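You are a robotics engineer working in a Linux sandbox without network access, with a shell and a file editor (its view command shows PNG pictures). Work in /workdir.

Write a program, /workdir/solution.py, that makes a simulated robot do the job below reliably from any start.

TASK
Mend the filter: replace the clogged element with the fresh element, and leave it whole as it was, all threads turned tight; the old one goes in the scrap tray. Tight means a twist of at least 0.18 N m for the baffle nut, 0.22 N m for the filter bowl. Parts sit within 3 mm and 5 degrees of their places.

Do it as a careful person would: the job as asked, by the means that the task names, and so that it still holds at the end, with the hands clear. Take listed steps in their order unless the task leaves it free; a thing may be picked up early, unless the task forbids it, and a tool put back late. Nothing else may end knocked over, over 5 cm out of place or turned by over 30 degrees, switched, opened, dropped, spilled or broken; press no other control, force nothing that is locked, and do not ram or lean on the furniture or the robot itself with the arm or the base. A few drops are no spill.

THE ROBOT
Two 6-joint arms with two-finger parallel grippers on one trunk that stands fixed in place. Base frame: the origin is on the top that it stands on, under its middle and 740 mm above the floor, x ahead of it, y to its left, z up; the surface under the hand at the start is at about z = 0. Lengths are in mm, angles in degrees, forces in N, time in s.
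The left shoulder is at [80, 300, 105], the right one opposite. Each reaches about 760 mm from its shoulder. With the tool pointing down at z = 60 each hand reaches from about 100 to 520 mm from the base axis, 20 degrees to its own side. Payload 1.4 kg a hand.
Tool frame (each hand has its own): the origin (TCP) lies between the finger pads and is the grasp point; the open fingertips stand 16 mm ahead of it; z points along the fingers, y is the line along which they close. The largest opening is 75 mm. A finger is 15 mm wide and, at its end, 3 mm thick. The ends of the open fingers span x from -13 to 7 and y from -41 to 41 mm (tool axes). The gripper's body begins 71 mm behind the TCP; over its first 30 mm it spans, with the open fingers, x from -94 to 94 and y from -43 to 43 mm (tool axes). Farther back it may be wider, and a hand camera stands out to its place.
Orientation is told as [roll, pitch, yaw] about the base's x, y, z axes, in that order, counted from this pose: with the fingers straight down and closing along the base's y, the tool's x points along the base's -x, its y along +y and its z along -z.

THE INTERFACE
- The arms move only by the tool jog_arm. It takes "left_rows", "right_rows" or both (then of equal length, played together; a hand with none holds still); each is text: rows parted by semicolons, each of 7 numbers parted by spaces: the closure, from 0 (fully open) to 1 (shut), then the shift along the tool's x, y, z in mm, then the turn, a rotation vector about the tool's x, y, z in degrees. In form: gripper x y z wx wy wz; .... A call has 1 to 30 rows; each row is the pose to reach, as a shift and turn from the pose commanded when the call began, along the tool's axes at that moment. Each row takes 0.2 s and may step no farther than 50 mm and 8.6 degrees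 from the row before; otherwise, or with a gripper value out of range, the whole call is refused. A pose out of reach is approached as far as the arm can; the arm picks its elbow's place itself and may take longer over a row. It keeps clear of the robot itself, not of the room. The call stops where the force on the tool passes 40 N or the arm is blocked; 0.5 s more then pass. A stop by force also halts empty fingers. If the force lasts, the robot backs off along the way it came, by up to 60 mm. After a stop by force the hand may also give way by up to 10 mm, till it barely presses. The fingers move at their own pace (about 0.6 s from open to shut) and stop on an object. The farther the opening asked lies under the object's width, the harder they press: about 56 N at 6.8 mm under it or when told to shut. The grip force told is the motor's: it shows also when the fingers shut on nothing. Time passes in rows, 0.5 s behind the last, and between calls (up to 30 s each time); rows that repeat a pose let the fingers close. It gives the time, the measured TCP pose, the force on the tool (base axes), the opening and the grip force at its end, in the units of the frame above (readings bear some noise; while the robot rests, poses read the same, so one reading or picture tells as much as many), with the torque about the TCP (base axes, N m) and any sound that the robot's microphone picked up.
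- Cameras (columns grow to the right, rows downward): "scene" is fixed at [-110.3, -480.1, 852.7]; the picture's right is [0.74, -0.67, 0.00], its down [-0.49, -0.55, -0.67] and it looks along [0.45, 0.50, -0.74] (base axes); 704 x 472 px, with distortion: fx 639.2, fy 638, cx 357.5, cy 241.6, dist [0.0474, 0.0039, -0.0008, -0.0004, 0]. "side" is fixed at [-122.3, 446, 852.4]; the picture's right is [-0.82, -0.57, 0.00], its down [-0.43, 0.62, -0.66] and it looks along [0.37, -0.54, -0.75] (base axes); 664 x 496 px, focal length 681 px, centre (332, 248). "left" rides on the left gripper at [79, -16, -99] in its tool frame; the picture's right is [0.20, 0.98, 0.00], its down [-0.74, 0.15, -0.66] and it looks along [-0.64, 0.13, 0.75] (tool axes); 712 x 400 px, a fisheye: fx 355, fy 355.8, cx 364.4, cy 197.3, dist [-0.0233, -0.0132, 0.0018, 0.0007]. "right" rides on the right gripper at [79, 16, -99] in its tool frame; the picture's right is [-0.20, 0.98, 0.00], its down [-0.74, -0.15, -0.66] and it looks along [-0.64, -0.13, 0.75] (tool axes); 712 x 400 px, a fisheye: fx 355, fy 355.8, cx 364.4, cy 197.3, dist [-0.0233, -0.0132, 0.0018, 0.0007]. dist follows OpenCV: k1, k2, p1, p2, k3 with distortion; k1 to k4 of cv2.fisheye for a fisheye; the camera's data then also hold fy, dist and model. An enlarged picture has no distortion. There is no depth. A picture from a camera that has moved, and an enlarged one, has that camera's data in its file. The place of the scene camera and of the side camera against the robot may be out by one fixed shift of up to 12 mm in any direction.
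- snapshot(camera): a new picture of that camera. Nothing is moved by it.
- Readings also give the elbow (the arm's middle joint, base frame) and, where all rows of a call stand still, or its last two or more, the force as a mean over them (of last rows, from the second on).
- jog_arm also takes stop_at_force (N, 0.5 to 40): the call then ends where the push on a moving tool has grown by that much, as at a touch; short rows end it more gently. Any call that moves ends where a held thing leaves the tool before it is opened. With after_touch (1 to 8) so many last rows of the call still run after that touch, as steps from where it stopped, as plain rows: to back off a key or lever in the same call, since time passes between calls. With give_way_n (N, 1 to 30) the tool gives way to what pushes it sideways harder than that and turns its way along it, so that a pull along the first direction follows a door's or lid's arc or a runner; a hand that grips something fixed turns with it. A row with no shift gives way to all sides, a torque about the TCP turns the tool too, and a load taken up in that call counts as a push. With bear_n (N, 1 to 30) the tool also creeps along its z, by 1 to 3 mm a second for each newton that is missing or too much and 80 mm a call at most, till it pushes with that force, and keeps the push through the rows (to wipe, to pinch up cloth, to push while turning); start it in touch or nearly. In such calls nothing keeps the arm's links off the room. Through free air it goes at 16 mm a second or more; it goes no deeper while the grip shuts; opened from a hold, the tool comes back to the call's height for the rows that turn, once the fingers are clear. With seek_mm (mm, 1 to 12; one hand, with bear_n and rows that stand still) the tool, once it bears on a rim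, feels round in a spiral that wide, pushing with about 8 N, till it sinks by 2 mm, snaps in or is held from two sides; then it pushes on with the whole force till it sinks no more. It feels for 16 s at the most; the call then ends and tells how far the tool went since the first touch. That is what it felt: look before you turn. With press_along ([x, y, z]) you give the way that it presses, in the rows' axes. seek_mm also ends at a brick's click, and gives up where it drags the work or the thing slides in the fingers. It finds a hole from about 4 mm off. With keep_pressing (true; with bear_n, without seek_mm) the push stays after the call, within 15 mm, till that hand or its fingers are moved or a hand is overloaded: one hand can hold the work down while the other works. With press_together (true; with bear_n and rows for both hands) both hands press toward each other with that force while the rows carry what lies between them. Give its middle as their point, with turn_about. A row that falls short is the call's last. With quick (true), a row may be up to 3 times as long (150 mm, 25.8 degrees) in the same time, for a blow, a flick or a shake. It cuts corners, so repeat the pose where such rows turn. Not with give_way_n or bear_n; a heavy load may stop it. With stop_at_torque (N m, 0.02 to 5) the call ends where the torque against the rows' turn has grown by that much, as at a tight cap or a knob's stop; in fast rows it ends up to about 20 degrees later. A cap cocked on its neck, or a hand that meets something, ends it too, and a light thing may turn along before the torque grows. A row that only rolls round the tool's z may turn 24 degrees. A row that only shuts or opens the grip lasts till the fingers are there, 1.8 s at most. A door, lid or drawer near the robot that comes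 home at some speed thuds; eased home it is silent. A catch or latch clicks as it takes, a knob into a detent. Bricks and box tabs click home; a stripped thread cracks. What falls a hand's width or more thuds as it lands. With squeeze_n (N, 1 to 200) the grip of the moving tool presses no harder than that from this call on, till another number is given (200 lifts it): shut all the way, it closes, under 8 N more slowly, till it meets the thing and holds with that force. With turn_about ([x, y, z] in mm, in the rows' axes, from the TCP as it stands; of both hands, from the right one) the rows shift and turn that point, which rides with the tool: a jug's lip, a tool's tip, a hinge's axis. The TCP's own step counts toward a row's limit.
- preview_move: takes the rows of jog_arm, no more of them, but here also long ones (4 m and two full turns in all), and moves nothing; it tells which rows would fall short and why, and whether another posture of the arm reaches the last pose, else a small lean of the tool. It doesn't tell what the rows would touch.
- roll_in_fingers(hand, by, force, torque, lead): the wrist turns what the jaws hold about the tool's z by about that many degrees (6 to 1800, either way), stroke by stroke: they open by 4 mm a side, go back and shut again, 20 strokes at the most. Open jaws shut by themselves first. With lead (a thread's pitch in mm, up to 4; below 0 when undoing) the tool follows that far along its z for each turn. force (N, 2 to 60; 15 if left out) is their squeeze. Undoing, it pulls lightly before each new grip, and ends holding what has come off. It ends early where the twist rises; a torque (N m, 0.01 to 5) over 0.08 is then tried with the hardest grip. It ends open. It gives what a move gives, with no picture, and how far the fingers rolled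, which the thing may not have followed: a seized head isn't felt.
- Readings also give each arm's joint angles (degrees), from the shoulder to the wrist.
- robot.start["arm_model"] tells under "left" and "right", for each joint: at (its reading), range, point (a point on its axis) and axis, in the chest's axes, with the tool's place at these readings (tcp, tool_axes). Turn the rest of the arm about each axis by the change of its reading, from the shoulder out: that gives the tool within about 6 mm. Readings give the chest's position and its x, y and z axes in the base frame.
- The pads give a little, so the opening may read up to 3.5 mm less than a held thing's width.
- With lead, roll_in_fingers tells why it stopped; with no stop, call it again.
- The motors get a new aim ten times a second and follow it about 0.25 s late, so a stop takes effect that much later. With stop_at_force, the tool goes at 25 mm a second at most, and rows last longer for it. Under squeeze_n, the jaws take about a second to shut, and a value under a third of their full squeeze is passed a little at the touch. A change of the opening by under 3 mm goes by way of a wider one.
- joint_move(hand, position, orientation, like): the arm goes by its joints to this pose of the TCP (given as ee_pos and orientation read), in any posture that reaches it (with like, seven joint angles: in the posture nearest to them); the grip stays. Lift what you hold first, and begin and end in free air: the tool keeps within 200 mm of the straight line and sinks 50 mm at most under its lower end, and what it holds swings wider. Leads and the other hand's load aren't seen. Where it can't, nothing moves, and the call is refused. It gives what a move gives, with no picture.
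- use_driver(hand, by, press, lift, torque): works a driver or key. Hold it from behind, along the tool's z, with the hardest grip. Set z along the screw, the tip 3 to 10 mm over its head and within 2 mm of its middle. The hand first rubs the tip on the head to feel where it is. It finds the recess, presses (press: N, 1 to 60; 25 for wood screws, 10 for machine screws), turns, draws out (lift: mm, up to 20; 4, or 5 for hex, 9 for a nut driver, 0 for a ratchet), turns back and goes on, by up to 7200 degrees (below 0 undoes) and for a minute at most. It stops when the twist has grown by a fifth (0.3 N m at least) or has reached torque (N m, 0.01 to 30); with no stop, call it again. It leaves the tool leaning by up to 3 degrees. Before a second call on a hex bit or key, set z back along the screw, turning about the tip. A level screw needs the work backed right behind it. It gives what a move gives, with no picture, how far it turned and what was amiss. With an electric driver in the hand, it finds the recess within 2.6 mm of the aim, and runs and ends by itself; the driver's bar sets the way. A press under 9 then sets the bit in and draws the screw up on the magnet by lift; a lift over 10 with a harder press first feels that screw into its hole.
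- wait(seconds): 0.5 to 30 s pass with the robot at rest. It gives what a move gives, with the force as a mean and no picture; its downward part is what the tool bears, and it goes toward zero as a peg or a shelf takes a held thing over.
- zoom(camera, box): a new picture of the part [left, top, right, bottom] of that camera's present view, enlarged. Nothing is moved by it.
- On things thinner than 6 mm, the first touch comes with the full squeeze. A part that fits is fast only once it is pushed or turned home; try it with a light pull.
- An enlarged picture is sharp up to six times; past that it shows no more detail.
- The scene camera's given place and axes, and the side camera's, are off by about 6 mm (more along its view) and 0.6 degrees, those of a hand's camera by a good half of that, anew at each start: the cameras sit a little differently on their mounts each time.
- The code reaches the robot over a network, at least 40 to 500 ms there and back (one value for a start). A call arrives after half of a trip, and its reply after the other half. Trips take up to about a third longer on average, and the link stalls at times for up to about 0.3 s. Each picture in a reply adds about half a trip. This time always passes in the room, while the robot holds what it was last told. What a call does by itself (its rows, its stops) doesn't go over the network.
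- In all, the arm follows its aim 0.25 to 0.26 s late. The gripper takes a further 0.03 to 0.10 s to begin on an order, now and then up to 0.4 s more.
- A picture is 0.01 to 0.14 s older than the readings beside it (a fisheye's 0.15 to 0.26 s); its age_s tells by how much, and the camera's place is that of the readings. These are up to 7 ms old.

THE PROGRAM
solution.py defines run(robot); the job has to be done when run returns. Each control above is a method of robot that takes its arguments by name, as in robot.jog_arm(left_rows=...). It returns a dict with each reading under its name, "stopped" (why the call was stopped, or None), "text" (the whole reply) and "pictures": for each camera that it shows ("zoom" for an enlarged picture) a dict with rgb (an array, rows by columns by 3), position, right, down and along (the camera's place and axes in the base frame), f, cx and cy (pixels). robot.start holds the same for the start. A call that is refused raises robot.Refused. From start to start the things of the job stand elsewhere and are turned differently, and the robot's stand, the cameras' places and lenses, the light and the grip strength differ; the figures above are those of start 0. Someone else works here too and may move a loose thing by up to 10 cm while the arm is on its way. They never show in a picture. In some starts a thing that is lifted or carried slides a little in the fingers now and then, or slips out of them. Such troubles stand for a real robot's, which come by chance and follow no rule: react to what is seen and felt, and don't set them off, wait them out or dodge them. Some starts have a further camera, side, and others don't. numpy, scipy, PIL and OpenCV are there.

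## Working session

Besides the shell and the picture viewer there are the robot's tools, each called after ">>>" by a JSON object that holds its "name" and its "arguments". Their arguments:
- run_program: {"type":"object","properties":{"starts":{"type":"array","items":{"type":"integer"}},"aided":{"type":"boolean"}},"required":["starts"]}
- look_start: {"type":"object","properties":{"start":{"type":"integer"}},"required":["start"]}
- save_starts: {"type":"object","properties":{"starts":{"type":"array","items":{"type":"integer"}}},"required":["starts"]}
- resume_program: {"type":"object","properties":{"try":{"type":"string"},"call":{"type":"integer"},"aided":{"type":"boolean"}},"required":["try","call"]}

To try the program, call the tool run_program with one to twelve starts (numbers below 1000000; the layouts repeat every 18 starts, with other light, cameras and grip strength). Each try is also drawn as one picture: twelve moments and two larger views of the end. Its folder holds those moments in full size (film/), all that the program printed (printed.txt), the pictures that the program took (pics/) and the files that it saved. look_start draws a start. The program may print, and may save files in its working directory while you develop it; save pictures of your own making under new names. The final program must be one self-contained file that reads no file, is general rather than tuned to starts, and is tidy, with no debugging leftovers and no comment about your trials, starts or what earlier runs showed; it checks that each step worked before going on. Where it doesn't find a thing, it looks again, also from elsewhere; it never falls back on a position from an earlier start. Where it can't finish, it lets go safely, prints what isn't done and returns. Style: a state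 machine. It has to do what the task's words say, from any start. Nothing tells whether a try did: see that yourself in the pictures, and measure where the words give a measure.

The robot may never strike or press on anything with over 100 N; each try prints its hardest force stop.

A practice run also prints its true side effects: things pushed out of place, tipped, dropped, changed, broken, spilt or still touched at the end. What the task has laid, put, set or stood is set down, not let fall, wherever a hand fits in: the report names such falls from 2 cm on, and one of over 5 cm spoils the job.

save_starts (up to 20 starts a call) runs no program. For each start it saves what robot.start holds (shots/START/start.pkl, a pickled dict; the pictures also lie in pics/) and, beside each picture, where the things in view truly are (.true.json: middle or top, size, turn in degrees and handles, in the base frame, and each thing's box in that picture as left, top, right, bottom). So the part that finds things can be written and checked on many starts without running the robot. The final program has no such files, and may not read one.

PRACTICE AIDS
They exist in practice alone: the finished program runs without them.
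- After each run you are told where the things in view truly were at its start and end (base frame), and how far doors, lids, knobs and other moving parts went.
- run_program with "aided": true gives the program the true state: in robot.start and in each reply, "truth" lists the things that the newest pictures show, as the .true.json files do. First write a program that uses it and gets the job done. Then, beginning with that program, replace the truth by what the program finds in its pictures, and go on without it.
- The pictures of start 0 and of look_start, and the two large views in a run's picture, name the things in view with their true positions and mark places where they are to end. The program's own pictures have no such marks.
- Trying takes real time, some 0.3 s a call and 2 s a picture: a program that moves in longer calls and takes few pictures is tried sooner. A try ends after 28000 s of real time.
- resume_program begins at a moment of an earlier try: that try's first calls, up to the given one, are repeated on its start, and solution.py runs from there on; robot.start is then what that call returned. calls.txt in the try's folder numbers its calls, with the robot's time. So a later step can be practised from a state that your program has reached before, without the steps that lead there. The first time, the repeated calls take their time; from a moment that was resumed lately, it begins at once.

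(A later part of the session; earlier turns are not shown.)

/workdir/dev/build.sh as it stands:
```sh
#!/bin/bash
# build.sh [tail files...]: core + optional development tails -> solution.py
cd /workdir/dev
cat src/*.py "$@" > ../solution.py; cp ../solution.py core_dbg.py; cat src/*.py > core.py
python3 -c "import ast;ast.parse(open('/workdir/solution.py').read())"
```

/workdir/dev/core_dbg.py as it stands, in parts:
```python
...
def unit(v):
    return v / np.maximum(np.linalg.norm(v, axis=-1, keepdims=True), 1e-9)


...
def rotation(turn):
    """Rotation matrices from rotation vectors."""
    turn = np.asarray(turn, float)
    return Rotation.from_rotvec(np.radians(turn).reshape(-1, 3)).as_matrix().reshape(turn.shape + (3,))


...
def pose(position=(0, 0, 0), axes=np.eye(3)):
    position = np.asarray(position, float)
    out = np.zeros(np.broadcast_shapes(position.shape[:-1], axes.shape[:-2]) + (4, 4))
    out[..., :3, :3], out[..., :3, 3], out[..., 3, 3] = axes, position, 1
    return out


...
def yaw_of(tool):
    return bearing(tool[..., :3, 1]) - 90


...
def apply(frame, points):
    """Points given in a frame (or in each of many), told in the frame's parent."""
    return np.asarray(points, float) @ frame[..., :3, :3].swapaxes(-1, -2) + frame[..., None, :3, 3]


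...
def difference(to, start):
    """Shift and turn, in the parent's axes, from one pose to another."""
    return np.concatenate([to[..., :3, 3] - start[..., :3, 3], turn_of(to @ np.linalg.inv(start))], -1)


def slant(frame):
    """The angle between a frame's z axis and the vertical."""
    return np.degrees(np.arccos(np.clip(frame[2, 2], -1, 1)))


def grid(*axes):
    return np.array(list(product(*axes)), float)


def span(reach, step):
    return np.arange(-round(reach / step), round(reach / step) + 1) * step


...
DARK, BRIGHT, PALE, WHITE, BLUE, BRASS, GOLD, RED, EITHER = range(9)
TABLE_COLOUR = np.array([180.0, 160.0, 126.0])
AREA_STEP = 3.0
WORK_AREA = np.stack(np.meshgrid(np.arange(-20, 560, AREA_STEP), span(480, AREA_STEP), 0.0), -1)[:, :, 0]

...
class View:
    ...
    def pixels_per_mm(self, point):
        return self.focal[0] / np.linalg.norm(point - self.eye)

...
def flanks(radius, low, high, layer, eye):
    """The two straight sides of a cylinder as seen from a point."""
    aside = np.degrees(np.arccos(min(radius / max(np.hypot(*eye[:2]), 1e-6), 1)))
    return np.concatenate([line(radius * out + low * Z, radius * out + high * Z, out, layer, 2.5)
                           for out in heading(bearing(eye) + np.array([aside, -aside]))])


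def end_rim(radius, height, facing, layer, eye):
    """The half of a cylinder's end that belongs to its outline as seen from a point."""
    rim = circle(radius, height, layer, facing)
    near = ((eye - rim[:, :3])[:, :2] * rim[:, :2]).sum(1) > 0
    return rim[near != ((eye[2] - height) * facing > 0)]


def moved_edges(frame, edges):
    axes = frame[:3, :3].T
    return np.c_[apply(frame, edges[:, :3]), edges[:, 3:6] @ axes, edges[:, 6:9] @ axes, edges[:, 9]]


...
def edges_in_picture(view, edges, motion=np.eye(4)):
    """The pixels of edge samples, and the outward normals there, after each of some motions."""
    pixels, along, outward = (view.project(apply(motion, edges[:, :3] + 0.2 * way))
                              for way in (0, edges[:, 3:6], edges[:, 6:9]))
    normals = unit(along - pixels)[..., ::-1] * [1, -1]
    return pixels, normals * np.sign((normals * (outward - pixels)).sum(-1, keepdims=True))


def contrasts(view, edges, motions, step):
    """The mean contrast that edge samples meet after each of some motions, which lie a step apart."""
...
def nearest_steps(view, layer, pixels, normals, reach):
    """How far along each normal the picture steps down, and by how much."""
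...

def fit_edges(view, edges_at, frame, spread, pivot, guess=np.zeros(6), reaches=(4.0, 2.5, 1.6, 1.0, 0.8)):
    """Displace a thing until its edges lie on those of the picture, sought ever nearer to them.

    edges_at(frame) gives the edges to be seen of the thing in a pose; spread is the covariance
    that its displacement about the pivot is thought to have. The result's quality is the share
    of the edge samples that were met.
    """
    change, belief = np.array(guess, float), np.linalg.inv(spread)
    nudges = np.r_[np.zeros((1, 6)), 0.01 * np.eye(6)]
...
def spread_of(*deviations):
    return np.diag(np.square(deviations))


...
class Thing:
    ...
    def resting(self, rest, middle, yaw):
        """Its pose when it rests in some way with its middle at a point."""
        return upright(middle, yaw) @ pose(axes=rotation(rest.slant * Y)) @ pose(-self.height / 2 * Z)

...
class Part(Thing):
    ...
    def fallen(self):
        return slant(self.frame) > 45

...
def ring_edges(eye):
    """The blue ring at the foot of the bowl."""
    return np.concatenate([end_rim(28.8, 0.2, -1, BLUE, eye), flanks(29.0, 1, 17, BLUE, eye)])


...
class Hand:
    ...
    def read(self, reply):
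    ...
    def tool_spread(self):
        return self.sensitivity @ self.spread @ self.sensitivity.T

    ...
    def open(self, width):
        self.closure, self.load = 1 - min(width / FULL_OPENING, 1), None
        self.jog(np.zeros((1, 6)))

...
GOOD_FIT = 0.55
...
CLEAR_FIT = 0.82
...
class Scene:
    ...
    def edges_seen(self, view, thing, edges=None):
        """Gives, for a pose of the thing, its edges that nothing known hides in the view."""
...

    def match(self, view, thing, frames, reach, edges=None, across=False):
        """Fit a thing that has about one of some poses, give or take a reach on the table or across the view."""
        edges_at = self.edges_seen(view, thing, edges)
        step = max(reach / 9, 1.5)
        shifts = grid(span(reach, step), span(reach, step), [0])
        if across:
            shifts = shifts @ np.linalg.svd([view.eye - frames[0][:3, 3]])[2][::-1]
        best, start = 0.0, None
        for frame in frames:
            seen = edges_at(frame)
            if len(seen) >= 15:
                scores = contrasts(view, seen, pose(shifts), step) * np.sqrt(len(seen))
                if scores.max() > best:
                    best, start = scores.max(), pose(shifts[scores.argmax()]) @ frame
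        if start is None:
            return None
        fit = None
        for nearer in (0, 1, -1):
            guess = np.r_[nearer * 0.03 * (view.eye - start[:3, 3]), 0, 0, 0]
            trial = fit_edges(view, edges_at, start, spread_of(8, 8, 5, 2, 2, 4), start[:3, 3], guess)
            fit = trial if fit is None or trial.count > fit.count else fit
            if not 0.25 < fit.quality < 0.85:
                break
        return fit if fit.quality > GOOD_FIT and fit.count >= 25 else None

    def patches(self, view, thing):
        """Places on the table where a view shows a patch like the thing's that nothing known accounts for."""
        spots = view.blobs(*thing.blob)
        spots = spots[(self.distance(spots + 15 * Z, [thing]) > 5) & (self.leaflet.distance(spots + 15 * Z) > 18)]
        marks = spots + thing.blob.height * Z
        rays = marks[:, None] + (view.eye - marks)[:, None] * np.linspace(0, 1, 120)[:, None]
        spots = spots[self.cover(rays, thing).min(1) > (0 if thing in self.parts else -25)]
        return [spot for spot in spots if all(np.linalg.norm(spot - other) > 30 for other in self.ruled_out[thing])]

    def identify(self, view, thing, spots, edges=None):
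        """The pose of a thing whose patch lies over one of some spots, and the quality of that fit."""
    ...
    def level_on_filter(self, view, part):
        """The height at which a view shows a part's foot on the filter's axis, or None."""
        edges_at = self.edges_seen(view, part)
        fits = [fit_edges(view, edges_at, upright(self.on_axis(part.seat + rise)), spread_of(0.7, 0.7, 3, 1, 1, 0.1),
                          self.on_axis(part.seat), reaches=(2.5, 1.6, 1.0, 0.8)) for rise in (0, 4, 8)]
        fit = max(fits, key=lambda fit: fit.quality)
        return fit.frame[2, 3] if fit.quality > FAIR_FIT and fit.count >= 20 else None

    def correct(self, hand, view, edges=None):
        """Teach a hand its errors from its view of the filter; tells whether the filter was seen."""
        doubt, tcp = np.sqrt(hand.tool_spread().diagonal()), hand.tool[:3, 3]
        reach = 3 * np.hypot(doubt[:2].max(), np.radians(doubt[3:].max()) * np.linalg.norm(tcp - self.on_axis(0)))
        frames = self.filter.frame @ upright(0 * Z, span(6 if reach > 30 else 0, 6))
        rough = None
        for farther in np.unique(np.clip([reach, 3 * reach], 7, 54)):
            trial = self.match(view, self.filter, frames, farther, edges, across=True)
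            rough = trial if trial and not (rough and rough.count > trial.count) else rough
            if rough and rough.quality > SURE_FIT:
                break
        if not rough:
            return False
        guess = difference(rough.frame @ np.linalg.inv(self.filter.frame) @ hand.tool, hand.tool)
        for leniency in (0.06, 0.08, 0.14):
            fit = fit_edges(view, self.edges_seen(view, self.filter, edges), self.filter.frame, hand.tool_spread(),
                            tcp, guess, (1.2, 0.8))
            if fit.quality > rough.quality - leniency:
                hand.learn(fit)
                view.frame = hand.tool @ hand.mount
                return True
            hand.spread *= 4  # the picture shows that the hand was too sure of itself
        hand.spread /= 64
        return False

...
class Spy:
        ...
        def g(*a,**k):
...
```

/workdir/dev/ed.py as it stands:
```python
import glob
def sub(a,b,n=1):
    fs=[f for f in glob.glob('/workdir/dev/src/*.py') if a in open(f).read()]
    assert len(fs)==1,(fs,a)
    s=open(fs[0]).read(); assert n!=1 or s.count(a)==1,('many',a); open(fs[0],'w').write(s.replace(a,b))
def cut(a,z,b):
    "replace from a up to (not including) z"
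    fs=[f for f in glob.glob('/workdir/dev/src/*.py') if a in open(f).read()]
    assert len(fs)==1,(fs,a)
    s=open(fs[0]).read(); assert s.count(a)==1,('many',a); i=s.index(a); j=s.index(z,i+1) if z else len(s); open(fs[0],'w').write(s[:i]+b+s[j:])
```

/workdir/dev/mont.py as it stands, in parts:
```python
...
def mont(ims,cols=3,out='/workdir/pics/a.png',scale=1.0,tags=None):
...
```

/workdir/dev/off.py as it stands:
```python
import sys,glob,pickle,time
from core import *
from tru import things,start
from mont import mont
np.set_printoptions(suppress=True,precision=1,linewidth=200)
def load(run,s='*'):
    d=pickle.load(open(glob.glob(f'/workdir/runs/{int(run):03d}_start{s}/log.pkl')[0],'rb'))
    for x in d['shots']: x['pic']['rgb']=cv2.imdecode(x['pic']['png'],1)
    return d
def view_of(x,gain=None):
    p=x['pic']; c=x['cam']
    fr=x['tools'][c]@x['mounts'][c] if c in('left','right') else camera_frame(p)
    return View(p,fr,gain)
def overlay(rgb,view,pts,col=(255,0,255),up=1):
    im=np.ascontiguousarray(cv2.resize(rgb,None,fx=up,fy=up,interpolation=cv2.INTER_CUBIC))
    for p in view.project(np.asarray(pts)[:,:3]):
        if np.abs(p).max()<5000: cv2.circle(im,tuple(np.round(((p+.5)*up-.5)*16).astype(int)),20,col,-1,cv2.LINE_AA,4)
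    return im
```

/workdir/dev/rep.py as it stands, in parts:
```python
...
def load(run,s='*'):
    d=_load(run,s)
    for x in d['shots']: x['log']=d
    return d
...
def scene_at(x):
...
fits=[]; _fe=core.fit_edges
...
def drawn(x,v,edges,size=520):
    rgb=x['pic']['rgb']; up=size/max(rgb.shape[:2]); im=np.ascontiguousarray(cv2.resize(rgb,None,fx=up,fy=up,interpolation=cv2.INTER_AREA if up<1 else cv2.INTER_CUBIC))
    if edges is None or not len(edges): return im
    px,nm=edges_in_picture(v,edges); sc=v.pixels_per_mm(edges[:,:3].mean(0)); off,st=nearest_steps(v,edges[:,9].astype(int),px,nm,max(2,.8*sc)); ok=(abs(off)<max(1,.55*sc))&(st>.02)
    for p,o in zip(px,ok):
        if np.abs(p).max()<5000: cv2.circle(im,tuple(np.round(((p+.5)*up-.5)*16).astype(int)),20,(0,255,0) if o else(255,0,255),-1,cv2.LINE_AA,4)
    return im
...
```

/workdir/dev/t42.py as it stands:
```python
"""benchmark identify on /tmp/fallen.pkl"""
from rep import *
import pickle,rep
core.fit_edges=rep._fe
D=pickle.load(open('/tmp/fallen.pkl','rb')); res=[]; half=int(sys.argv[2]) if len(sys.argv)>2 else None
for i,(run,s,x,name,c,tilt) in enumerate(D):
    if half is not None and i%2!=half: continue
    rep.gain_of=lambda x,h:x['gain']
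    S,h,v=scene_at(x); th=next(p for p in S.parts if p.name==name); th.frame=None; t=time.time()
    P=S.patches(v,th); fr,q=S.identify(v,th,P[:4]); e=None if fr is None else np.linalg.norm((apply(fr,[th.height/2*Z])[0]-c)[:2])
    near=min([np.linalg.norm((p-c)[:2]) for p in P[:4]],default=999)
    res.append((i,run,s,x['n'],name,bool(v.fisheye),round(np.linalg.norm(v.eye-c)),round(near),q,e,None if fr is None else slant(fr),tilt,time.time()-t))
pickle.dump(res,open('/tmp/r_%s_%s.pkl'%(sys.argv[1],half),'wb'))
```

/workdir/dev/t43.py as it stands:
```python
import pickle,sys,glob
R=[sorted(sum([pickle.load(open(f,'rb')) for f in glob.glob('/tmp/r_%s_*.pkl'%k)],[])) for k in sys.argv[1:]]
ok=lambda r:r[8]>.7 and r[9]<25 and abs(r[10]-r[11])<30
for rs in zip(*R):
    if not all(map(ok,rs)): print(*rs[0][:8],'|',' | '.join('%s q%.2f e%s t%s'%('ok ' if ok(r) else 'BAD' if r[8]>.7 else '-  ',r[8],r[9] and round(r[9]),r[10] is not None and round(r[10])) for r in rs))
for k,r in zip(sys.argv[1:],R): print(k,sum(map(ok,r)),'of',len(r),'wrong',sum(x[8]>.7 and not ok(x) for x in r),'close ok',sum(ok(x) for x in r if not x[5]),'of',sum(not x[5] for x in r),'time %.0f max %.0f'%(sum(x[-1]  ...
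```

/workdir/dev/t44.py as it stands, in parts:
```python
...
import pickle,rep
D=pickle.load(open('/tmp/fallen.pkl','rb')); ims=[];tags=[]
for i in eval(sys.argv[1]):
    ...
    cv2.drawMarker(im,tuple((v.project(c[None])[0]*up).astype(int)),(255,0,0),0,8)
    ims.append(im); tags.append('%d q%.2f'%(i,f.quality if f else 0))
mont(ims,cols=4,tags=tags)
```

View /workdir/pics/a.png

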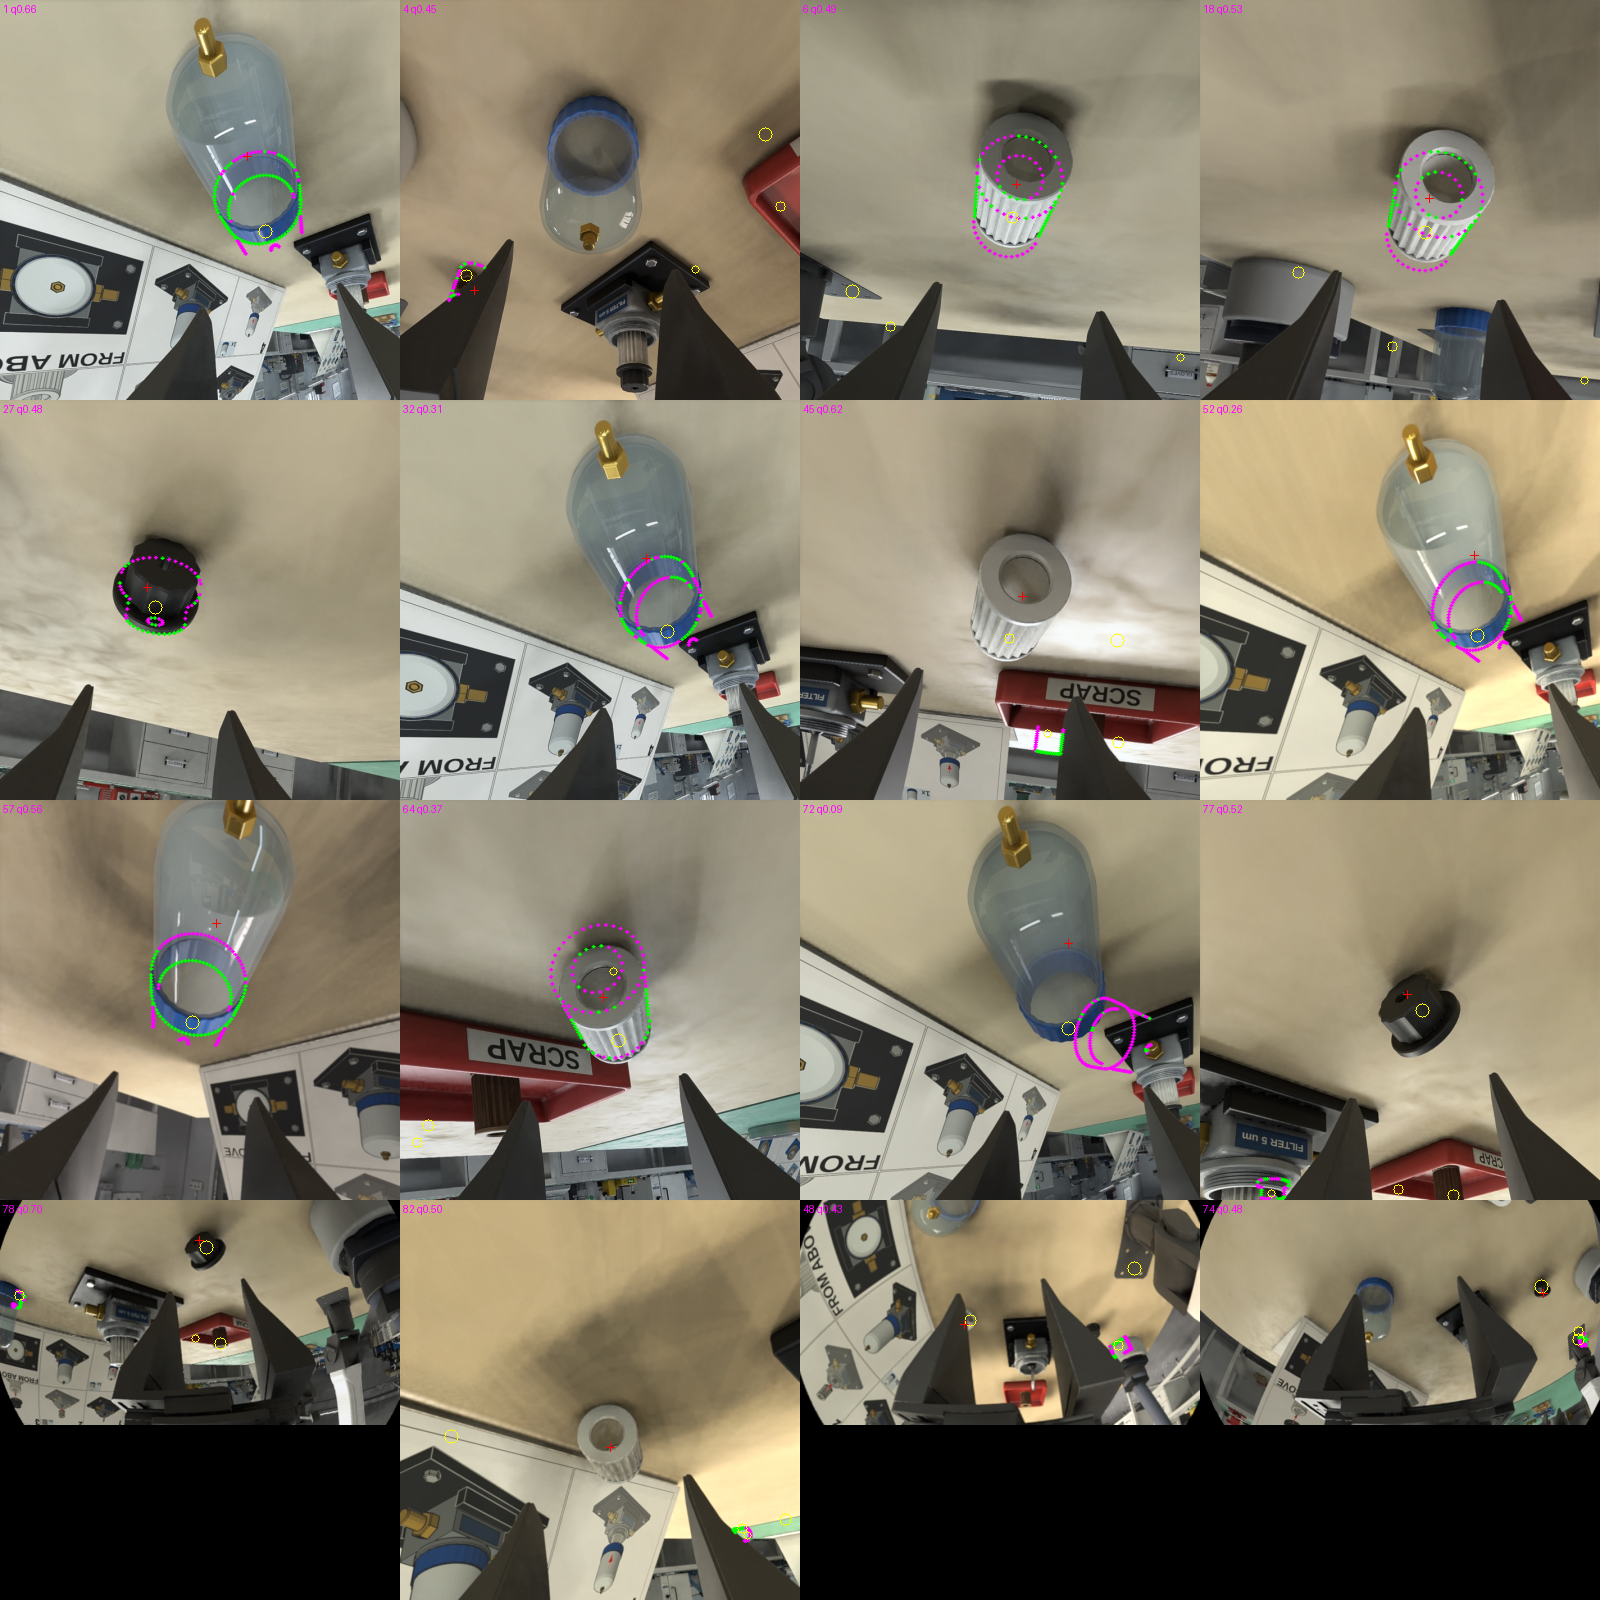

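```bash
cd /workdir/dev; python3 - <<'E'
from ed import *
cut('''    def match(self, view''','''    def patches(''','''    def match(self, view, thing, frames, reach, edges=None, on_table=True):
        """Fit a thing that has about one of some poses, give or take a reach across the view."""
        edges_at, step = self.edges_seen(view, thing, edges), max(reach / 9, 1.5)
        sight = unit(view.eye - frames[0][:3, 3])
        aside = unit(np.cross(Z, sight))
        ahead = np.cross(aside, Z) / max(sight[2], 0.4) if on_table else np.cross(aside, sight)
        shifts = pose(grid(span(reach, step), span(reach, step)) @ [aside, ahead])
        starts = []
        for frame in frames:
            seen = edges_at(frame)
            if len(seen) >= 15:
                scores = contrasts(view, seen, shifts, step) * np.sqrt(len(seen))
                starts.append((scores.max(), shifts[scores.argmax()] @ frame))
        best = None
        for _, start in sorted(starts, key=lambda scored: -scored[0])[:3]:
            for nearer in (0, 1, -1):
                guess = np.r_[nearer * 0.03 * (view.eye - start[:3, 3]), 0, 0, 0]
                fit = fit_edges(view, edges_at, start, spread_of(8, 8, 5, 2, 2, 8), start[:3, 3], guess)
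                best = fit if best is None or fit.count > best.count else best
                if not 0.25 < fit.quality < 0.85:
                    break
            if best.quality >= 0.85:
                break
        return best if best and best.quality > GOOD_FIT and best.count >= 25 else None

''')
sub("edges, across=True)","edges, on_table=False)")
E
./build.sh; export OMP_NUM_THREADS=1; python3 t42.py b 0 & python3 t42.py b 1; wait; python3 t43.py a b
```

```text
1 033 54 390 filter bowl False 161 106 | -   q0.66 e76 t91 | -   q0.66 e76 t91
2 033 60 234 clogged element True 382 88 | -   q0.00 eNone tFalse | -   q0.00 eNone tFalse
4 033 60 369 clogged element False 346 33 | -   q0.00 eNone tFalse | -   q0.00 eNone tFalse
6 033 66 246 fresh element False 153 12 | -   q0.00 eNone tFalse | ok  q0.90 e1 t90
7 033 66 268 fresh element False 176 6 | BAD q0.92 e5 t0 | BAD q0.92 e5 t0
8 033 66 272 fresh element False 177 4 | BAD q0.94 e5 t0 | BAD q0.94 e5 t0
9 033 67 256 clogged element True 495 32 | -   q0.64 e13 t90 | ok  q0.76 e10 t90
12 033 67 448 filter bowl True 332 999 | -   q0.00 eNone tFalse | -   q0.00 eNone tFalse
14 033 67 467 filter bowl True 560 999 | -   q0.00 eNone tFalse | -   q0.00 eNone tFalse
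16 033 67 496 filter bowl True 334 999 | -   q0.00 eNone tFalse | -   q0.00 eNone tFalse
18 033 68 260 fresh element False 151 14 | -   q0.00 eNone tFalse | ok  q0.85 e4 t90
20 033 69 1008 fresh element False 307 77 | -   q0.00 eNone tFalse | -   q0.00 eNone tFalse
23 034 48 319 baffle nut True 616 528 | -   q0.00 eNone tFalse | -   q0.00 eNone tFalse
24 034 48 322 baffle nut True 613 510 | -   q0.00 eNone tFalse | -   q0.00 eNone tFalse
25 034 48 325 baffle nut True 573 5 | -   q0.56 e10 t108 | ok  q0.71 e10 t108
27 034 48 334 baffle nut False 154 26 | -   q0.00 eNone tFalse | ok  q0.90 e5 t108
28 034 54 276 baffle nut True 377 127 | -   q0.60 e197 t180 | -   q0.60 e197 t180
32 034 54 410 filter bowl False 162 106 | -   q0.00 eNone tFalse | ok  q0.89 e5 t91
37 034 67 253 clogged element True 536 38 | -   q0.64 e15 t90 | ok  q0.75 e15 t90
40 034 67 443 filter bowl True 337 93 | -   q0.00 eNone tFalse | ok  q0.77 e2 t91
43 034 68 251 fresh element True 556 191 | -   q0.00 eNone tFalse | -   q0.00 eNone tFalse
45 034 68 261 fresh element False 152 26 | -   q0.00 eNone tFalse | ok  q0.79 e4 t90
48 034 69 242 fresh element True 328 21 | -   q0.00 eNone tFalse | -   q0.00 eNone tFalse
52 034 69 409 filter bowl False 156 111 | -   q0.00 eNone tFalse | ok  q0.76 e12 t91
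53 036 36 283 baffle nut True 373 118 | -   q0.00 eNone tFalse | -   q0.00 eNone tFalse
57 036 36 425 filter bowl False 154 120 | -   q0.56 e80 t91 | ok  q0.77 e2 t91
58 036 36 430 filter bowl False 158 126 | -   q0.00 eNone tFalse | -   q0.58 e80 t91
59 036 36 624 filter bowl False 151 126 | -   q0.00 eNone tFalse | -   q0.57 e80 t91
61 036 36 887 filter bowl False 153 118 | -   q0.57 e80 t91 | ok  q0.77 e2 t91
64 036 50 272 fresh element False 149 28 | -   q0.00 eNone tFalse | ok  q0.89 e2 t90
65 036 50 290 fresh element False 169 6 | BAD q0.91 e3 t0 | BAD q0.91 e3 t0
66 036 50 294 fresh element False 173 6 | BAD q0.92 e3 t0 | BAD q0.92 e3 t0
72 036 51 414 filter bowl False 160 108 | -   q0.00 eNone tFalse | ok  q0.88 e11 t91
73 036 53 193 baffle nut True 406 135 | -   q0.00 eNone tFalse | -   q0.00 eNone tFalse
74 036 53 196 baffle nut True 376 12 | -   q0.00 eNone tFalse | -   q0.62 e14 t108
75 036 53 204 baffle nut True 505 9 | -   q0.00 eNone tFalse | -   q0.68 e2 t108
77 036 53 290 baffle nut False 167 19 | -   q0.00 eNone tFalse | ok  q0.89 e5 t108
78 036 53 291 baffle nut True 167 19 | -   q0.00 eNone tFalse | ok  q0.85 e7 t108
80 036 69 241 fresh element True 302 20 | -   q0.68 e4 t90 | -   q0.69 e4 t90
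82 036 69 248 fresh element False 195 79 | -   q0.00 eNone tFalse | -   q0.00 eNone tFalse
83 036 69 249 fresh element True 195 138 | -   q0.00 eNone tFalse | -   q0.00 eNone tFalse
84 036 69 252 fresh element True 334 290 | -   q0.00 eNone tFalse | -   q0.00 eNone tFalse
87 036 69 420 filter bowl False 154 109 | -   q0.00 eNone tFalse | ok  q0.76 e11 t91
a 45 of 88 wrong 4 close ok 14 of 36 time 396 max 9
b 62 of 88 wrong 4 close ok 26 of 36 time 482 max 10
```

```bash
cd /workdir/dev; python3 - <<'E'
from ed import *
cut('''        best = None
        for _, start in sorted(starts''','''        return best if best and''','''        starts, best = [start for _, start in sorted(starts, key=lambda scored: -scored[0])], None
        for _ in range(3):
            if not starts or best and best.quality > CLEAR_FIT:
                break
            start = starts[0]
            starts = [other for other in starts if np.abs(difference(other, start)[3:]).max() > 30]
            for nearer in (0, 1, -1):
                guess = np.r_[nearer * 0.03 * (view.eye - start[:3, 3]), 0, 0, 0]
                fit = fit_edges(view, edges_at, start, spread_of(8, 8, 5, 2, 2, 8), start[:3, 3], guess)
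                best = fit if best is None or fit.count > best.count else best
                if not 0.25 < fit.quality < 0.85:
                    break
''')
E
./build.sh; export OMP_NUM_THREADS=1; python3 t42.py c 0 & python3 t42.py c 1; wait; python3 t43.py b c | grep -v "q0.00 eNone tFalse | -   q0.00"
```

```text
1 033 54 390 filter bowl False 161 106 | -   q0.66 e76 t91 | -   q0.66 e76 t91
7 033 66 268 fresh element False 176 6 | BAD q0.92 e5 t0 | BAD q0.92 e5 t0
8 033 66 272 fresh element False 177 4 | BAD q0.94 e5 t0 | BAD q0.94 e5 t0
28 034 54 276 baffle nut True 377 127 | -   q0.60 e197 t180 | -   q0.60 e197 t180
37 034 67 253 clogged element True 536 38 | ok  q0.75 e15 t90 | -   q0.62 e16 t90
58 036 36 430 filter bowl False 158 126 | -   q0.58 e80 t91 | -   q0.58 e80 t91
59 036 36 624 filter bowl False 151 126 | -   q0.57 e80 t91 | -   q0.57 e80 t91
65 036 50 290 fresh element False 169 6 | BAD q0.91 e3 t0 | BAD q0.91 e3 t0
66 036 50 294 fresh element False 173 6 | BAD q0.92 e3 t0 | BAD q0.92 e3 t0
74 036 53 196 baffle nut True 376 12 | -   q0.62 e14 t108 | -   q0.62 e14 t108
75 036 53 204 baffle nut True 505 9 | -   q0.68 e2 t108 | -   q0.68 e2 t108
80 036 69 241 fresh element True 302 20 | -   q0.69 e4 t90 | -   q0.67 e4 t90
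83 036 69 249 fresh element True 195 138 | -   q0.00 eNone tFalse | -   q0.67 e674 t90
b 62 of 88 wrong 4 close ok 26 of 36 time 482 max 10
c 61 of 88 wrong 4 close ok 26 of 36 time 485 max 12
```

```bash
cd /workdir/dev; cat > t45.py <<'E'
from rep import *
import pickle,rep
D=pickle.load(open('/tmp/fallen.pkl','rb')); ims=[];tags=[]
for i in eval(sys.argv[1]):
    run,s,x,name,c,tilt=D[i]; rep.gain_of=lambda x,h:x['gain']
    S,h,v=scene_at(x); th=next(p for p in S.parts if p.name==name); known=th.frame; th.frame=None; del fits[:]
    P=S.patches(v,th); fr,q=S.identify(v,th,P[:4])
    print(i,'true',c,[(apply(f.frame,[th.height/2*Z])[0].round().tolist(),round(yaw_of(f.frame)),round(f.quality,2),f.count) for f,_ in fits if slant(f.frame)>45])
    del fits[:]; m=S.match(v,th,th.resting(th.rests[1],c,th.rests[1].yaws),8)
    f,e=max(fits,key=lambda a:a[0].count); print('   from truth',apply(f.frame,[th.height/2*Z])[0].round(),round(yaw_of(f.frame)),round(slant(f.frame)),f.quality,f.count)
    ims.append(drawn(x,v,e,520)); tags.append('%d q%.2f'%(i,f.quality if f else 0))
mont(ims,cols=3,tags=tags)
E
export OMP_NUM_THREADS=1; python3 t45.py '[1,58,59]'
```

```text
1 true [ 279.4 -295.1   29. ] [([281.0, -296.0, 27.0], -110, np.float64(0.51), 76), ([282.0, -299.0, 27.0], -107, np.float64(0.55), 80), ([281.0, -295.0, 27.0], -110, np.float64(0.53), 78), ([307.0, -224.0, 29.0], 71, np.float64(0.66), 102), ([307.0, -224.0, 29.0], 71, np.float64(0.66), 102), ([307.0, -224.0, 29.0], 71, np.float64(0.66), 102), ([324.0, -238.0, 27.0], 37, np.float64(0.24), 38)]
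   from truth [ 280. -299.   27.] -110 91 0.8503401360544217 125
58 true [ 249.  -227.7   29. ] [([251.0, -233.0, 31.0], -228, np.float64(0.45), 66), ([251.0, -233.0, 31.0], -228, np.float64(0.45), 66), ([251.0, -233.0, 31.0], -228, np.float64(0.45), 66), ([308.0, -295.0, 26.0], -50, np.float64(0.42), 65), ([300.0, -289.0, 34.0], -49, np.float64(0.58), 89), ([308.0, -295.0, 26.0], -50, np.float64(0.43), 66), ([293.0, -303.0, 29.0], -71, np.float64(0.21), 32)]
   from truth [ 251. -233.   31.] -228 91 0.4557823129251701 67
59 true [ 249.  -227.7   29. ] [([251.0, -233.0, 31.0], -229, np.float64(0.5), 73), ([251.0, -233.0, 31.0], -229, np.float64(0.51), 74), ([251.0, -233.0, 31.0], -229, np.float64(0.49), 72), ([300.0, -290.0, 34.0], -49, np.float64(0.57), 89), ([300.0, -290.0, 34.0], -49, np.float64(0.57), 89), ([307.0, -295.0, 26.0], -50, np.float64(0.43), 66), ([292.0, -304.0, 29.0], -72, np.float64(0.22), 34)]
   from truth [ 251. -233.   31.] -229 91 0.5205479452054794 76
```

View /workdir/pics/a.png

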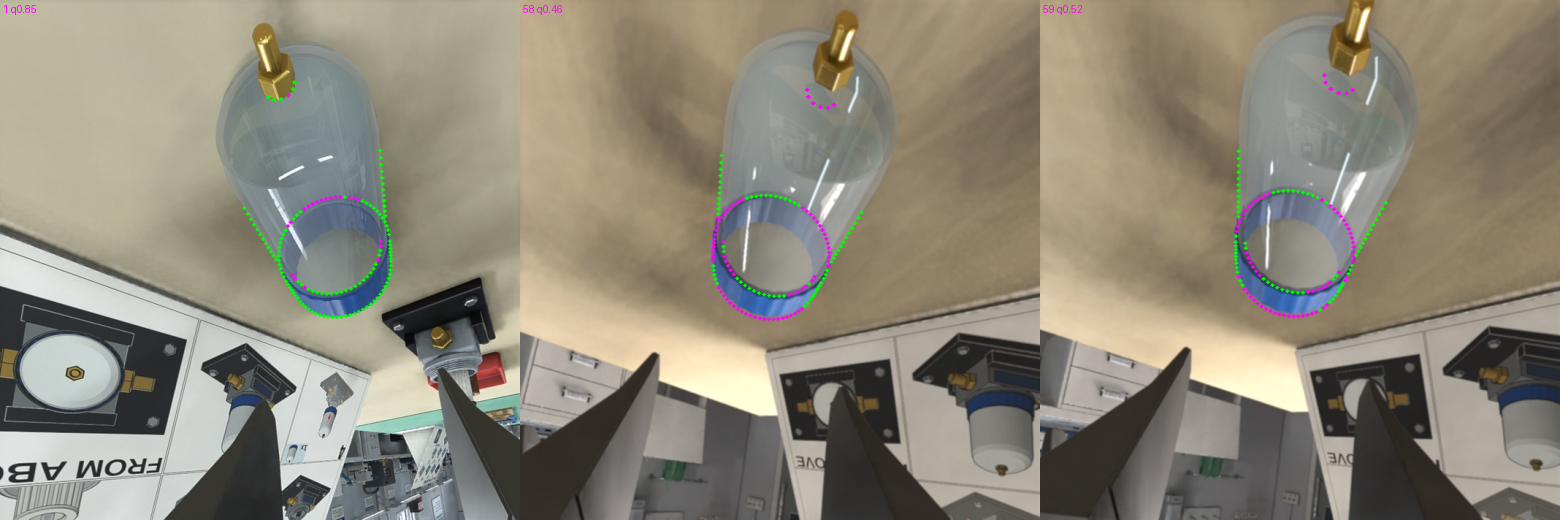

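```bash
cd /workdir/dev; python3 - <<'E'
from ed import *
sub('''            for nearer in (0, 1, -1):
                guess = np.r_[nearer * 0.03 * (view.eye - start[:3, 3]), 0, 0, 0]
                fit = fit_edges(view, edges_at, start, spread_of(8, 8, 5, 2, 2, 8), start[:3, 3], guess)
''','''            for nearer, wider in ((0, ()), (0, (9, 6)), (0.03, ()), (-0.03, ())):
                guess = np.r_[nearer * (view.eye - start[:3, 3]), 0, 0, 0]
                fit = fit_edges(view, edges_at, start, spread_of(8, 8, 5, 2, 2, 8), start[:3, 3], guess, wider + REACHES)
''')
sub("reaches=(4.0, 2.5, 1.6, 1.0, 0.8)):","reaches=REACHES):")
sub("reaches=(2.5, 1.6, 1.0, 0.8)","reaches=REACHES[1:]",2)
sub('''AREA_STEP = 3.0
''','''REACHES = (4.0, 2.5, 1.6, 1.0, 0.8)  # how far from where it is expected an edge is sought, round by round
AREA_STEP = 3.0
''')
E
./build.sh; export OMP_NUM_THREADS=1; python3 t42.py d 0 & python3 t42.py d 1; wait; python3 t43.py b c d | grep -v "q0.00 eNone tFalse | -   q0.00 eNone tFalse | -   q0.00"
```

```text
1 033 54 390 filter bowl False 161 106 | -   q0.66 e76 t91 | -   q0.66 e76 t91 | -   q0.66 e76 t91
7 033 66 268 fresh element False 176 6 | BAD q0.92 e5 t0 | BAD q0.92 e5 t0 | BAD q0.92 e5 t0
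8 033 66 272 fresh element False 177 4 | BAD q0.94 e5 t0 | BAD q0.94 e5 t0 | BAD q0.94 e5 t0
28 034 54 276 baffle nut True 377 127 | -   q0.60 e197 t180 | -   q0.60 e197 t180 | -   q0.60 e197 t180
37 034 67 253 clogged element True 536 38 | ok  q0.75 e15 t90 | -   q0.62 e16 t90 | ok  q0.71 e14 t90
58 036 36 430 filter bowl False 158 126 | -   q0.58 e80 t91 | -   q0.58 e80 t91 | -   q0.58 e80 t91
59 036 36 624 filter bowl False 151 126 | -   q0.57 e80 t91 | -   q0.57 e80 t91 | -   q0.57 e80 t91
62 036 50 248 fresh element True 531 10 | ok  q0.84 e6 t90 | ok  q0.84 e6 t90 | -   q0.00 eNone tFalse
65 036 50 290 fresh element False 169 6 | BAD q0.91 e3 t0 | BAD q0.91 e3 t0 | BAD q0.91 e3 t0
66 036 50 294 fresh element False 173 6 | BAD q0.92 e3 t0 | BAD q0.92 e3 t0 | BAD q0.92 e3 t0
74 036 53 196 baffle nut True 376 12 | -   q0.62 e14 t108 | -   q0.62 e14 t108 | -   q0.62 e14 t108
75 036 53 204 baffle nut True 505 9 | -   q0.68 e2 t108 | -   q0.68 e2 t108 | -   q0.68 e2 t108
80 036 69 241 fresh element True 302 20 | -   q0.69 e4 t90 | -   q0.67 e4 t90 | -   q0.67 e4 t90
83 036 69 249 fresh element True 195 138 | -   q0.00 eNone tFalse | -   q0.67 e674 t90 | -   q0.67 e674 t90
b 62 of 88 wrong 4 close ok 26 of 36 time 482 max 10
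c 61 of 88 wrong 4 close ok 26 of 36 time 485 max 12
d 61 of 88 wrong 4 close ok 26 of 36 time 598 max 14
```

```bash
cd /workdir/dev; cat > t46.py <<'E'
from rep import *
import pickle,rep
D=pickle.load(open('/tmp/fallen.pkl','rb')); ims=[];tags=[]
for i in eval(sys.argv[1]):
    run,s,x,name,c,tilt=D[i]; rep.gain_of=lambda x,h:x['gain']
    S,h,v=scene_at(x); th=next(p for p in S.parts if p.name==name); known=th.frame; th.frame=None; del fits[:]
    m=S.match(v,th,th.resting(th.rests[1],c,th.rests[1].yaws),8); f,e=max(fits,key=lambda a:a[0].count); st=f.frame; ea=S.edges_seen(v,th); res=[]
    for dz,dt,dy in product((-4,0,4),(-4,0,4),(-4,0,4)):
        fr=pose(dz*Z)@st@pose(axes=rotation([dy,dt,0.])); g=_fe(v,ea,fr,spread_of(8,8,5,2,2,8),fr[:3,3]) if 0 else rep._fe(v,ea,fr,spread_of(8,8,5,2,2,8),fr[:3,3]); res.append((g.count,round(g.quality,2),dz,dt,dy,g))
    res.sort(key=lambda r:-r[0]); g=res[0][-1]; print(i,[r[:5] for r in res[:8]],difference(g.frame,st),slant(g.frame),g.frame[:3,3],'tool err',np.sqrt(h.tool_spread().diagonal()))
    ims.append(drawn(x,v,ea(g.frame),520)); tags.append('%d q%.2f'%(i,g.quality))
mont(ims,cols=3,tags=tags)
E
export OMP_NUM_THREADS=1; python3 t46.py '[1,58,59]'
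```

```text
1 [(126, np.float64(0.86), -4, 0, 4), (125, np.float64(0.85), -4, 0, -4), (125, np.float64(0.85), -4, 0, 0), (125, np.float64(0.84), -4, 4, -4), (125, np.float64(0.85), 0, 0, 0), (123, np.float64(0.84), -4, -4, 0), (123, np.float64(0.84), -4, 4, 0), (123, np.float64(0.84), 0, 0, 4)] [ 0.   0.  -0.   0.   0.1 -0. ] 90.91226154160212 [ 296.2 -253.3   28.1] tool err [1.1 1.4 0.9 0.2 0.3 0.2]
58 [(116, np.float64(0.79), -4, 0, 0), (116, np.float64(0.79), -4, 0, 4), (115, np.float64(0.78), -4, 4, 0), (115, np.float64(0.78), -4, 4, 4), (115, np.float64(0.78), 0, 4, 0), (115, np.float64(0.78), 0, 4, 4), (82, np.float64(0.56), -4, -4, -4), (82, np.float64(0.56), -4, 4, -4)] [-3.5  3.   0.9 -0.7 -0.6 -0.8] 92.1910422231649 [ 280.2 -266.3   32.7] tool err [1.5 0.9 1.2 0.3 0.3 0.3]
59 [(115, np.float64(0.79), -4, 4, 4), (115, np.float64(0.79), 0, 4, 4), (114, np.float64(0.78), -4, 0, 0), (114, np.float64(0.78), -4, 0, 4), (114, np.float64(0.78), -4, 4, 0), (114, np.float64(0.78), 0, 4, 0), (107, np.float64(0.73), -4, 4, -4), (93, np.float64(0.64), 0, 4, -4)] [-2.9  2.8  0.9 -0.9 -1.1 -0.4] 92.58041321764678 [ 280.1 -266.6   32.7] tool err [1.5 0.9 1.2 0.3 0.3 0.3]
```

View /workdir/pics/a.png

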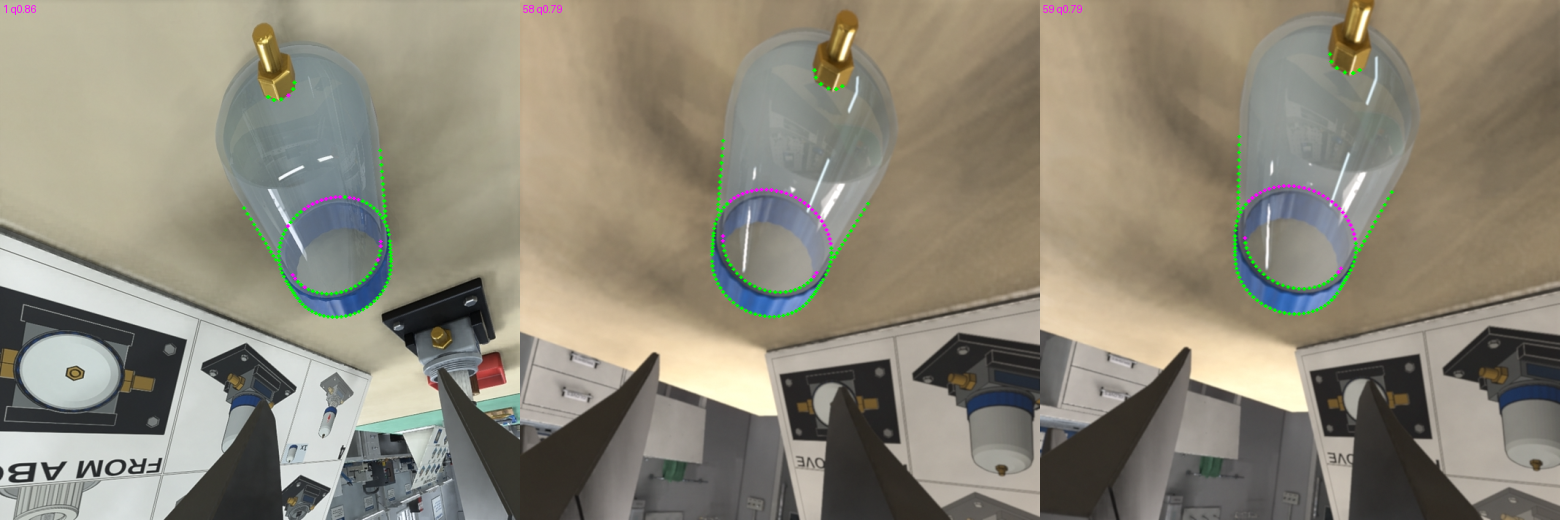

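```bash
cd /workdir/dev; cat > t47.py <<'E'
"""where is the ring's far rim, seen through the dome?"""
from rep import *
import pickle,rep,glob,os,re
core.fit_edges=rep._fe
def norim(eye):
    bore = end_rim(24.5, 16.1, -1, BLUE, eye) * [1, 1, 1, 1, 1, 1, -1, -1, -1, 1]; drain = end_rim(4.5, 85, -1, GOLD, eye)
    return np.concatenate([ring_edges(eye), bore, flanks(27.8, 30, 62, PALE, eye), drain, drain])
V=[]
for d_ in sorted(glob.glob('/workdir/runs/036_start*'))+sorted(glob.glob('/workdir/runs/034_start*')):
    run,s=os.path.basename(d_).split('_start'); d=load(int(run),s); L=open(d_+'/log.txt').read()
    ns=[int(m) for m in re.findall(r'^(\d+) \d+s (?:look_at|gauge) bowl True',L,re.M)]
    for n in ns[:7]:
        x=next((x for x in d['shots'] if x['n']==n),None)
        if x is None or x['frames']['filter bowl'] is None: continue
        S,h,v=scene_at(x); y={k:x[k] for k in x if k!='log'}; y['gain']=v.gain; V.append((run,s,y))
pickle.dump(V,open('/tmp/bowls.pkl','wb')); print(len(V))
E
cat > t48.py <<'E'
from rep import *
import pickle,rep
core.fit_edges=rep._fe
def norim(eye):
    bore = end_rim(24.5, 16.1, -1, BLUE, eye) * [1, 1, 1, 1, 1, 1, -1, -1, -1, 1]; drain = end_rim(4.5, 85, -1, GOLD, eye)
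    return np.concatenate([ring_edges(eye), bore, flanks(27.8, 30, 62, PALE, eye), drain, drain])
rows=[]
for run,s,x in pickle.load(open('/tmp/bowls.pkl','rb')):
    rep.gain_of=lambda x,h:x['gain']
    S,h,v=scene_at(x); th=S.bowl; f=S.match(v,th,[th.frame],12,norim)
    if not f or f.quality<.8: continue
    eye=apply(np.linalg.inv(f.frame),[v.eye])[0]; el=np.degrees(np.arctan2(eye[2]-17,np.hypot(*eye[:2])))
    e=end_rim(28.9,17.2,1,BLUE,eye); e=e[e[:,:2]@unit(eye[:2])<-20]; e=moved_edges(f.frame,e); px,nm=edges_in_picture(v,e); sc=v.pixels_per_mm(e[:,:3].mean(0))
    off,st=nearest_steps(v,e[:,9].astype(int),px,nm,4*sc); rows.append((el,np.median(off)/sc,np.median(st),f.quality,slant(f.frame)))
R=np.array(rows); R=R[R[:,0].argsort()]
for a in np.array_split(R,14): print(np.round([a[0,0],a[-1,0]]),'off',np.percentile(a[:,1],[10,50,90]),'st %.3f q %.2f'%(np.median(a[:,2]),np.median(a[:,3])),len(a))
E
export OMP_NUM_THREADS=1; time python3 t47.py; time python3 t48.py
```

```text
150
[42. 44.] off [-0.1  0.2  0.7] st 0.096 q 0.93 10
[44. 50.] off [-3.1  0.   0.3] st 0.069 q 0.94 10
[50. 54.] off [-2.9  0.2  0.7] st 0.074 q 0.92 10
[54. 55.] off [-0.1  0.3  0.4] st 0.069 q 0.91 10
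[55. 55.] off [-0.1  0.1  0.4] st 0.074 q 0.92 10
[55. 56.] off [-0.5  0.1  0.5] st 0.086 q 0.92 9
[56. 57.] off [0.  0.2 0.5] st 0.077 q 0.91 9
[57. 57.] off [-0.1  0.2  0.5] st 0.083 q 0.93 9
[57. 61.] off [-0.4  0.2  0.7] st 0.089 q 0.94 9
[61. 67.] off [0.2 0.4 0.6] st 0.105 q 0.95 9
[67. 68.] off [0.1 0.3 0.4] st 0.090 q 0.93 9
[68. 68.] off [0.1 0.3 0.5] st 0.083 q 0.94 9
[68. 69.] off [0.3 0.4 0.5] st 0.073 q 0.92 9
[69. 78.] off [-0.3  0.3  0.5] st 0.082 q 0.89 9
real	1m0.992s
user	0m54.473s
sys	0m5.687s

real	1m4.371s
user	1m3.756s
sys	0m0.568s
```

```bash
cd /workdir/dev; python3 - <<'E'
from ed import *
cut('''        starts, best = [start for _, start in sorted(starts''','''        return best if best and''','''        best = None
        for _, start in sorted(starts, key=lambda scored: -scored[0])[:3]:
            fit_from = partial(fit_edges, view, edges_at, start, spread_of(8, 8, 5, 2, 2, 8), start[:3, 3])
            fits = [fit_from()]
            if 0.25 < fits[0].quality < CLEAR_FIT:  # it may have stuck at a wrong distance
                nearer = np.r_[0.035 * (view.eye - fits[0].frame[:3, 3]), 0, 0, 0]
                fits += [fit_from(fits[0].change + way * nearer) for way in (1, -1)]
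            best = max(fits + [best] * bool(best), key=lambda fit: fit.count)
            if best.quality > CLEAR_FIT:
                break
''')
E
./build.sh; export OMP_NUM_THREADS=1; python3 t42.py e 0 & python3 t42.py e 1; wait; python3 t43.py b e | grep -v "q0.00 eNone tFalse | -   q0.00"
```

```text
1 033 54 390 filter bowl False 161 106 | -   q0.66 e76 t91 | ok  q0.85 e4 t91
4 033 60 369 clogged element False 346 33 | -   q0.00 eNone tFalse | -   q0.57 e2 t90
7 033 66 268 fresh element False 176 6 | BAD q0.92 e5 t0 | BAD q0.92 e5 t0
8 033 66 272 fresh element False 177 4 | BAD q0.94 e5 t0 | BAD q0.94 e5 t0
28 034 54 276 baffle nut True 377 127 | -   q0.60 e197 t180 | -   q0.60 e197 t180
57 036 36 425 filter bowl False 154 120 | ok  q0.77 e2 t91 | -   q0.56 e80 t91
58 036 36 430 filter bowl False 158 126 | -   q0.58 e80 t91 | ok  q0.78 e2 t91
59 036 36 624 filter bowl False 151 126 | -   q0.57 e80 t91 | -   q0.57 e80 t91
65 036 50 290 fresh element False 169 6 | BAD q0.91 e3 t0 | BAD q0.91 e3 t0
66 036 50 294 fresh element False 173 6 | BAD q0.92 e3 t0 | BAD q0.92 e3 t0
74 036 53 196 baffle nut True 376 12 | -   q0.62 e14 t108 | -   q0.61 e14 t108
75 036 53 204 baffle nut True 505 9 | -   q0.68 e2 t108 | -   q0.67 e2 t108
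80 036 69 241 fresh element True 302 20 | -   q0.69 e4 t90 | -   q0.70 e4 t90
b 62 of 88 wrong 4 close ok 26 of 36 time 482 max 10
e 63 of 88 wrong 4 close ok 27 of 36 time 466 max 10
```

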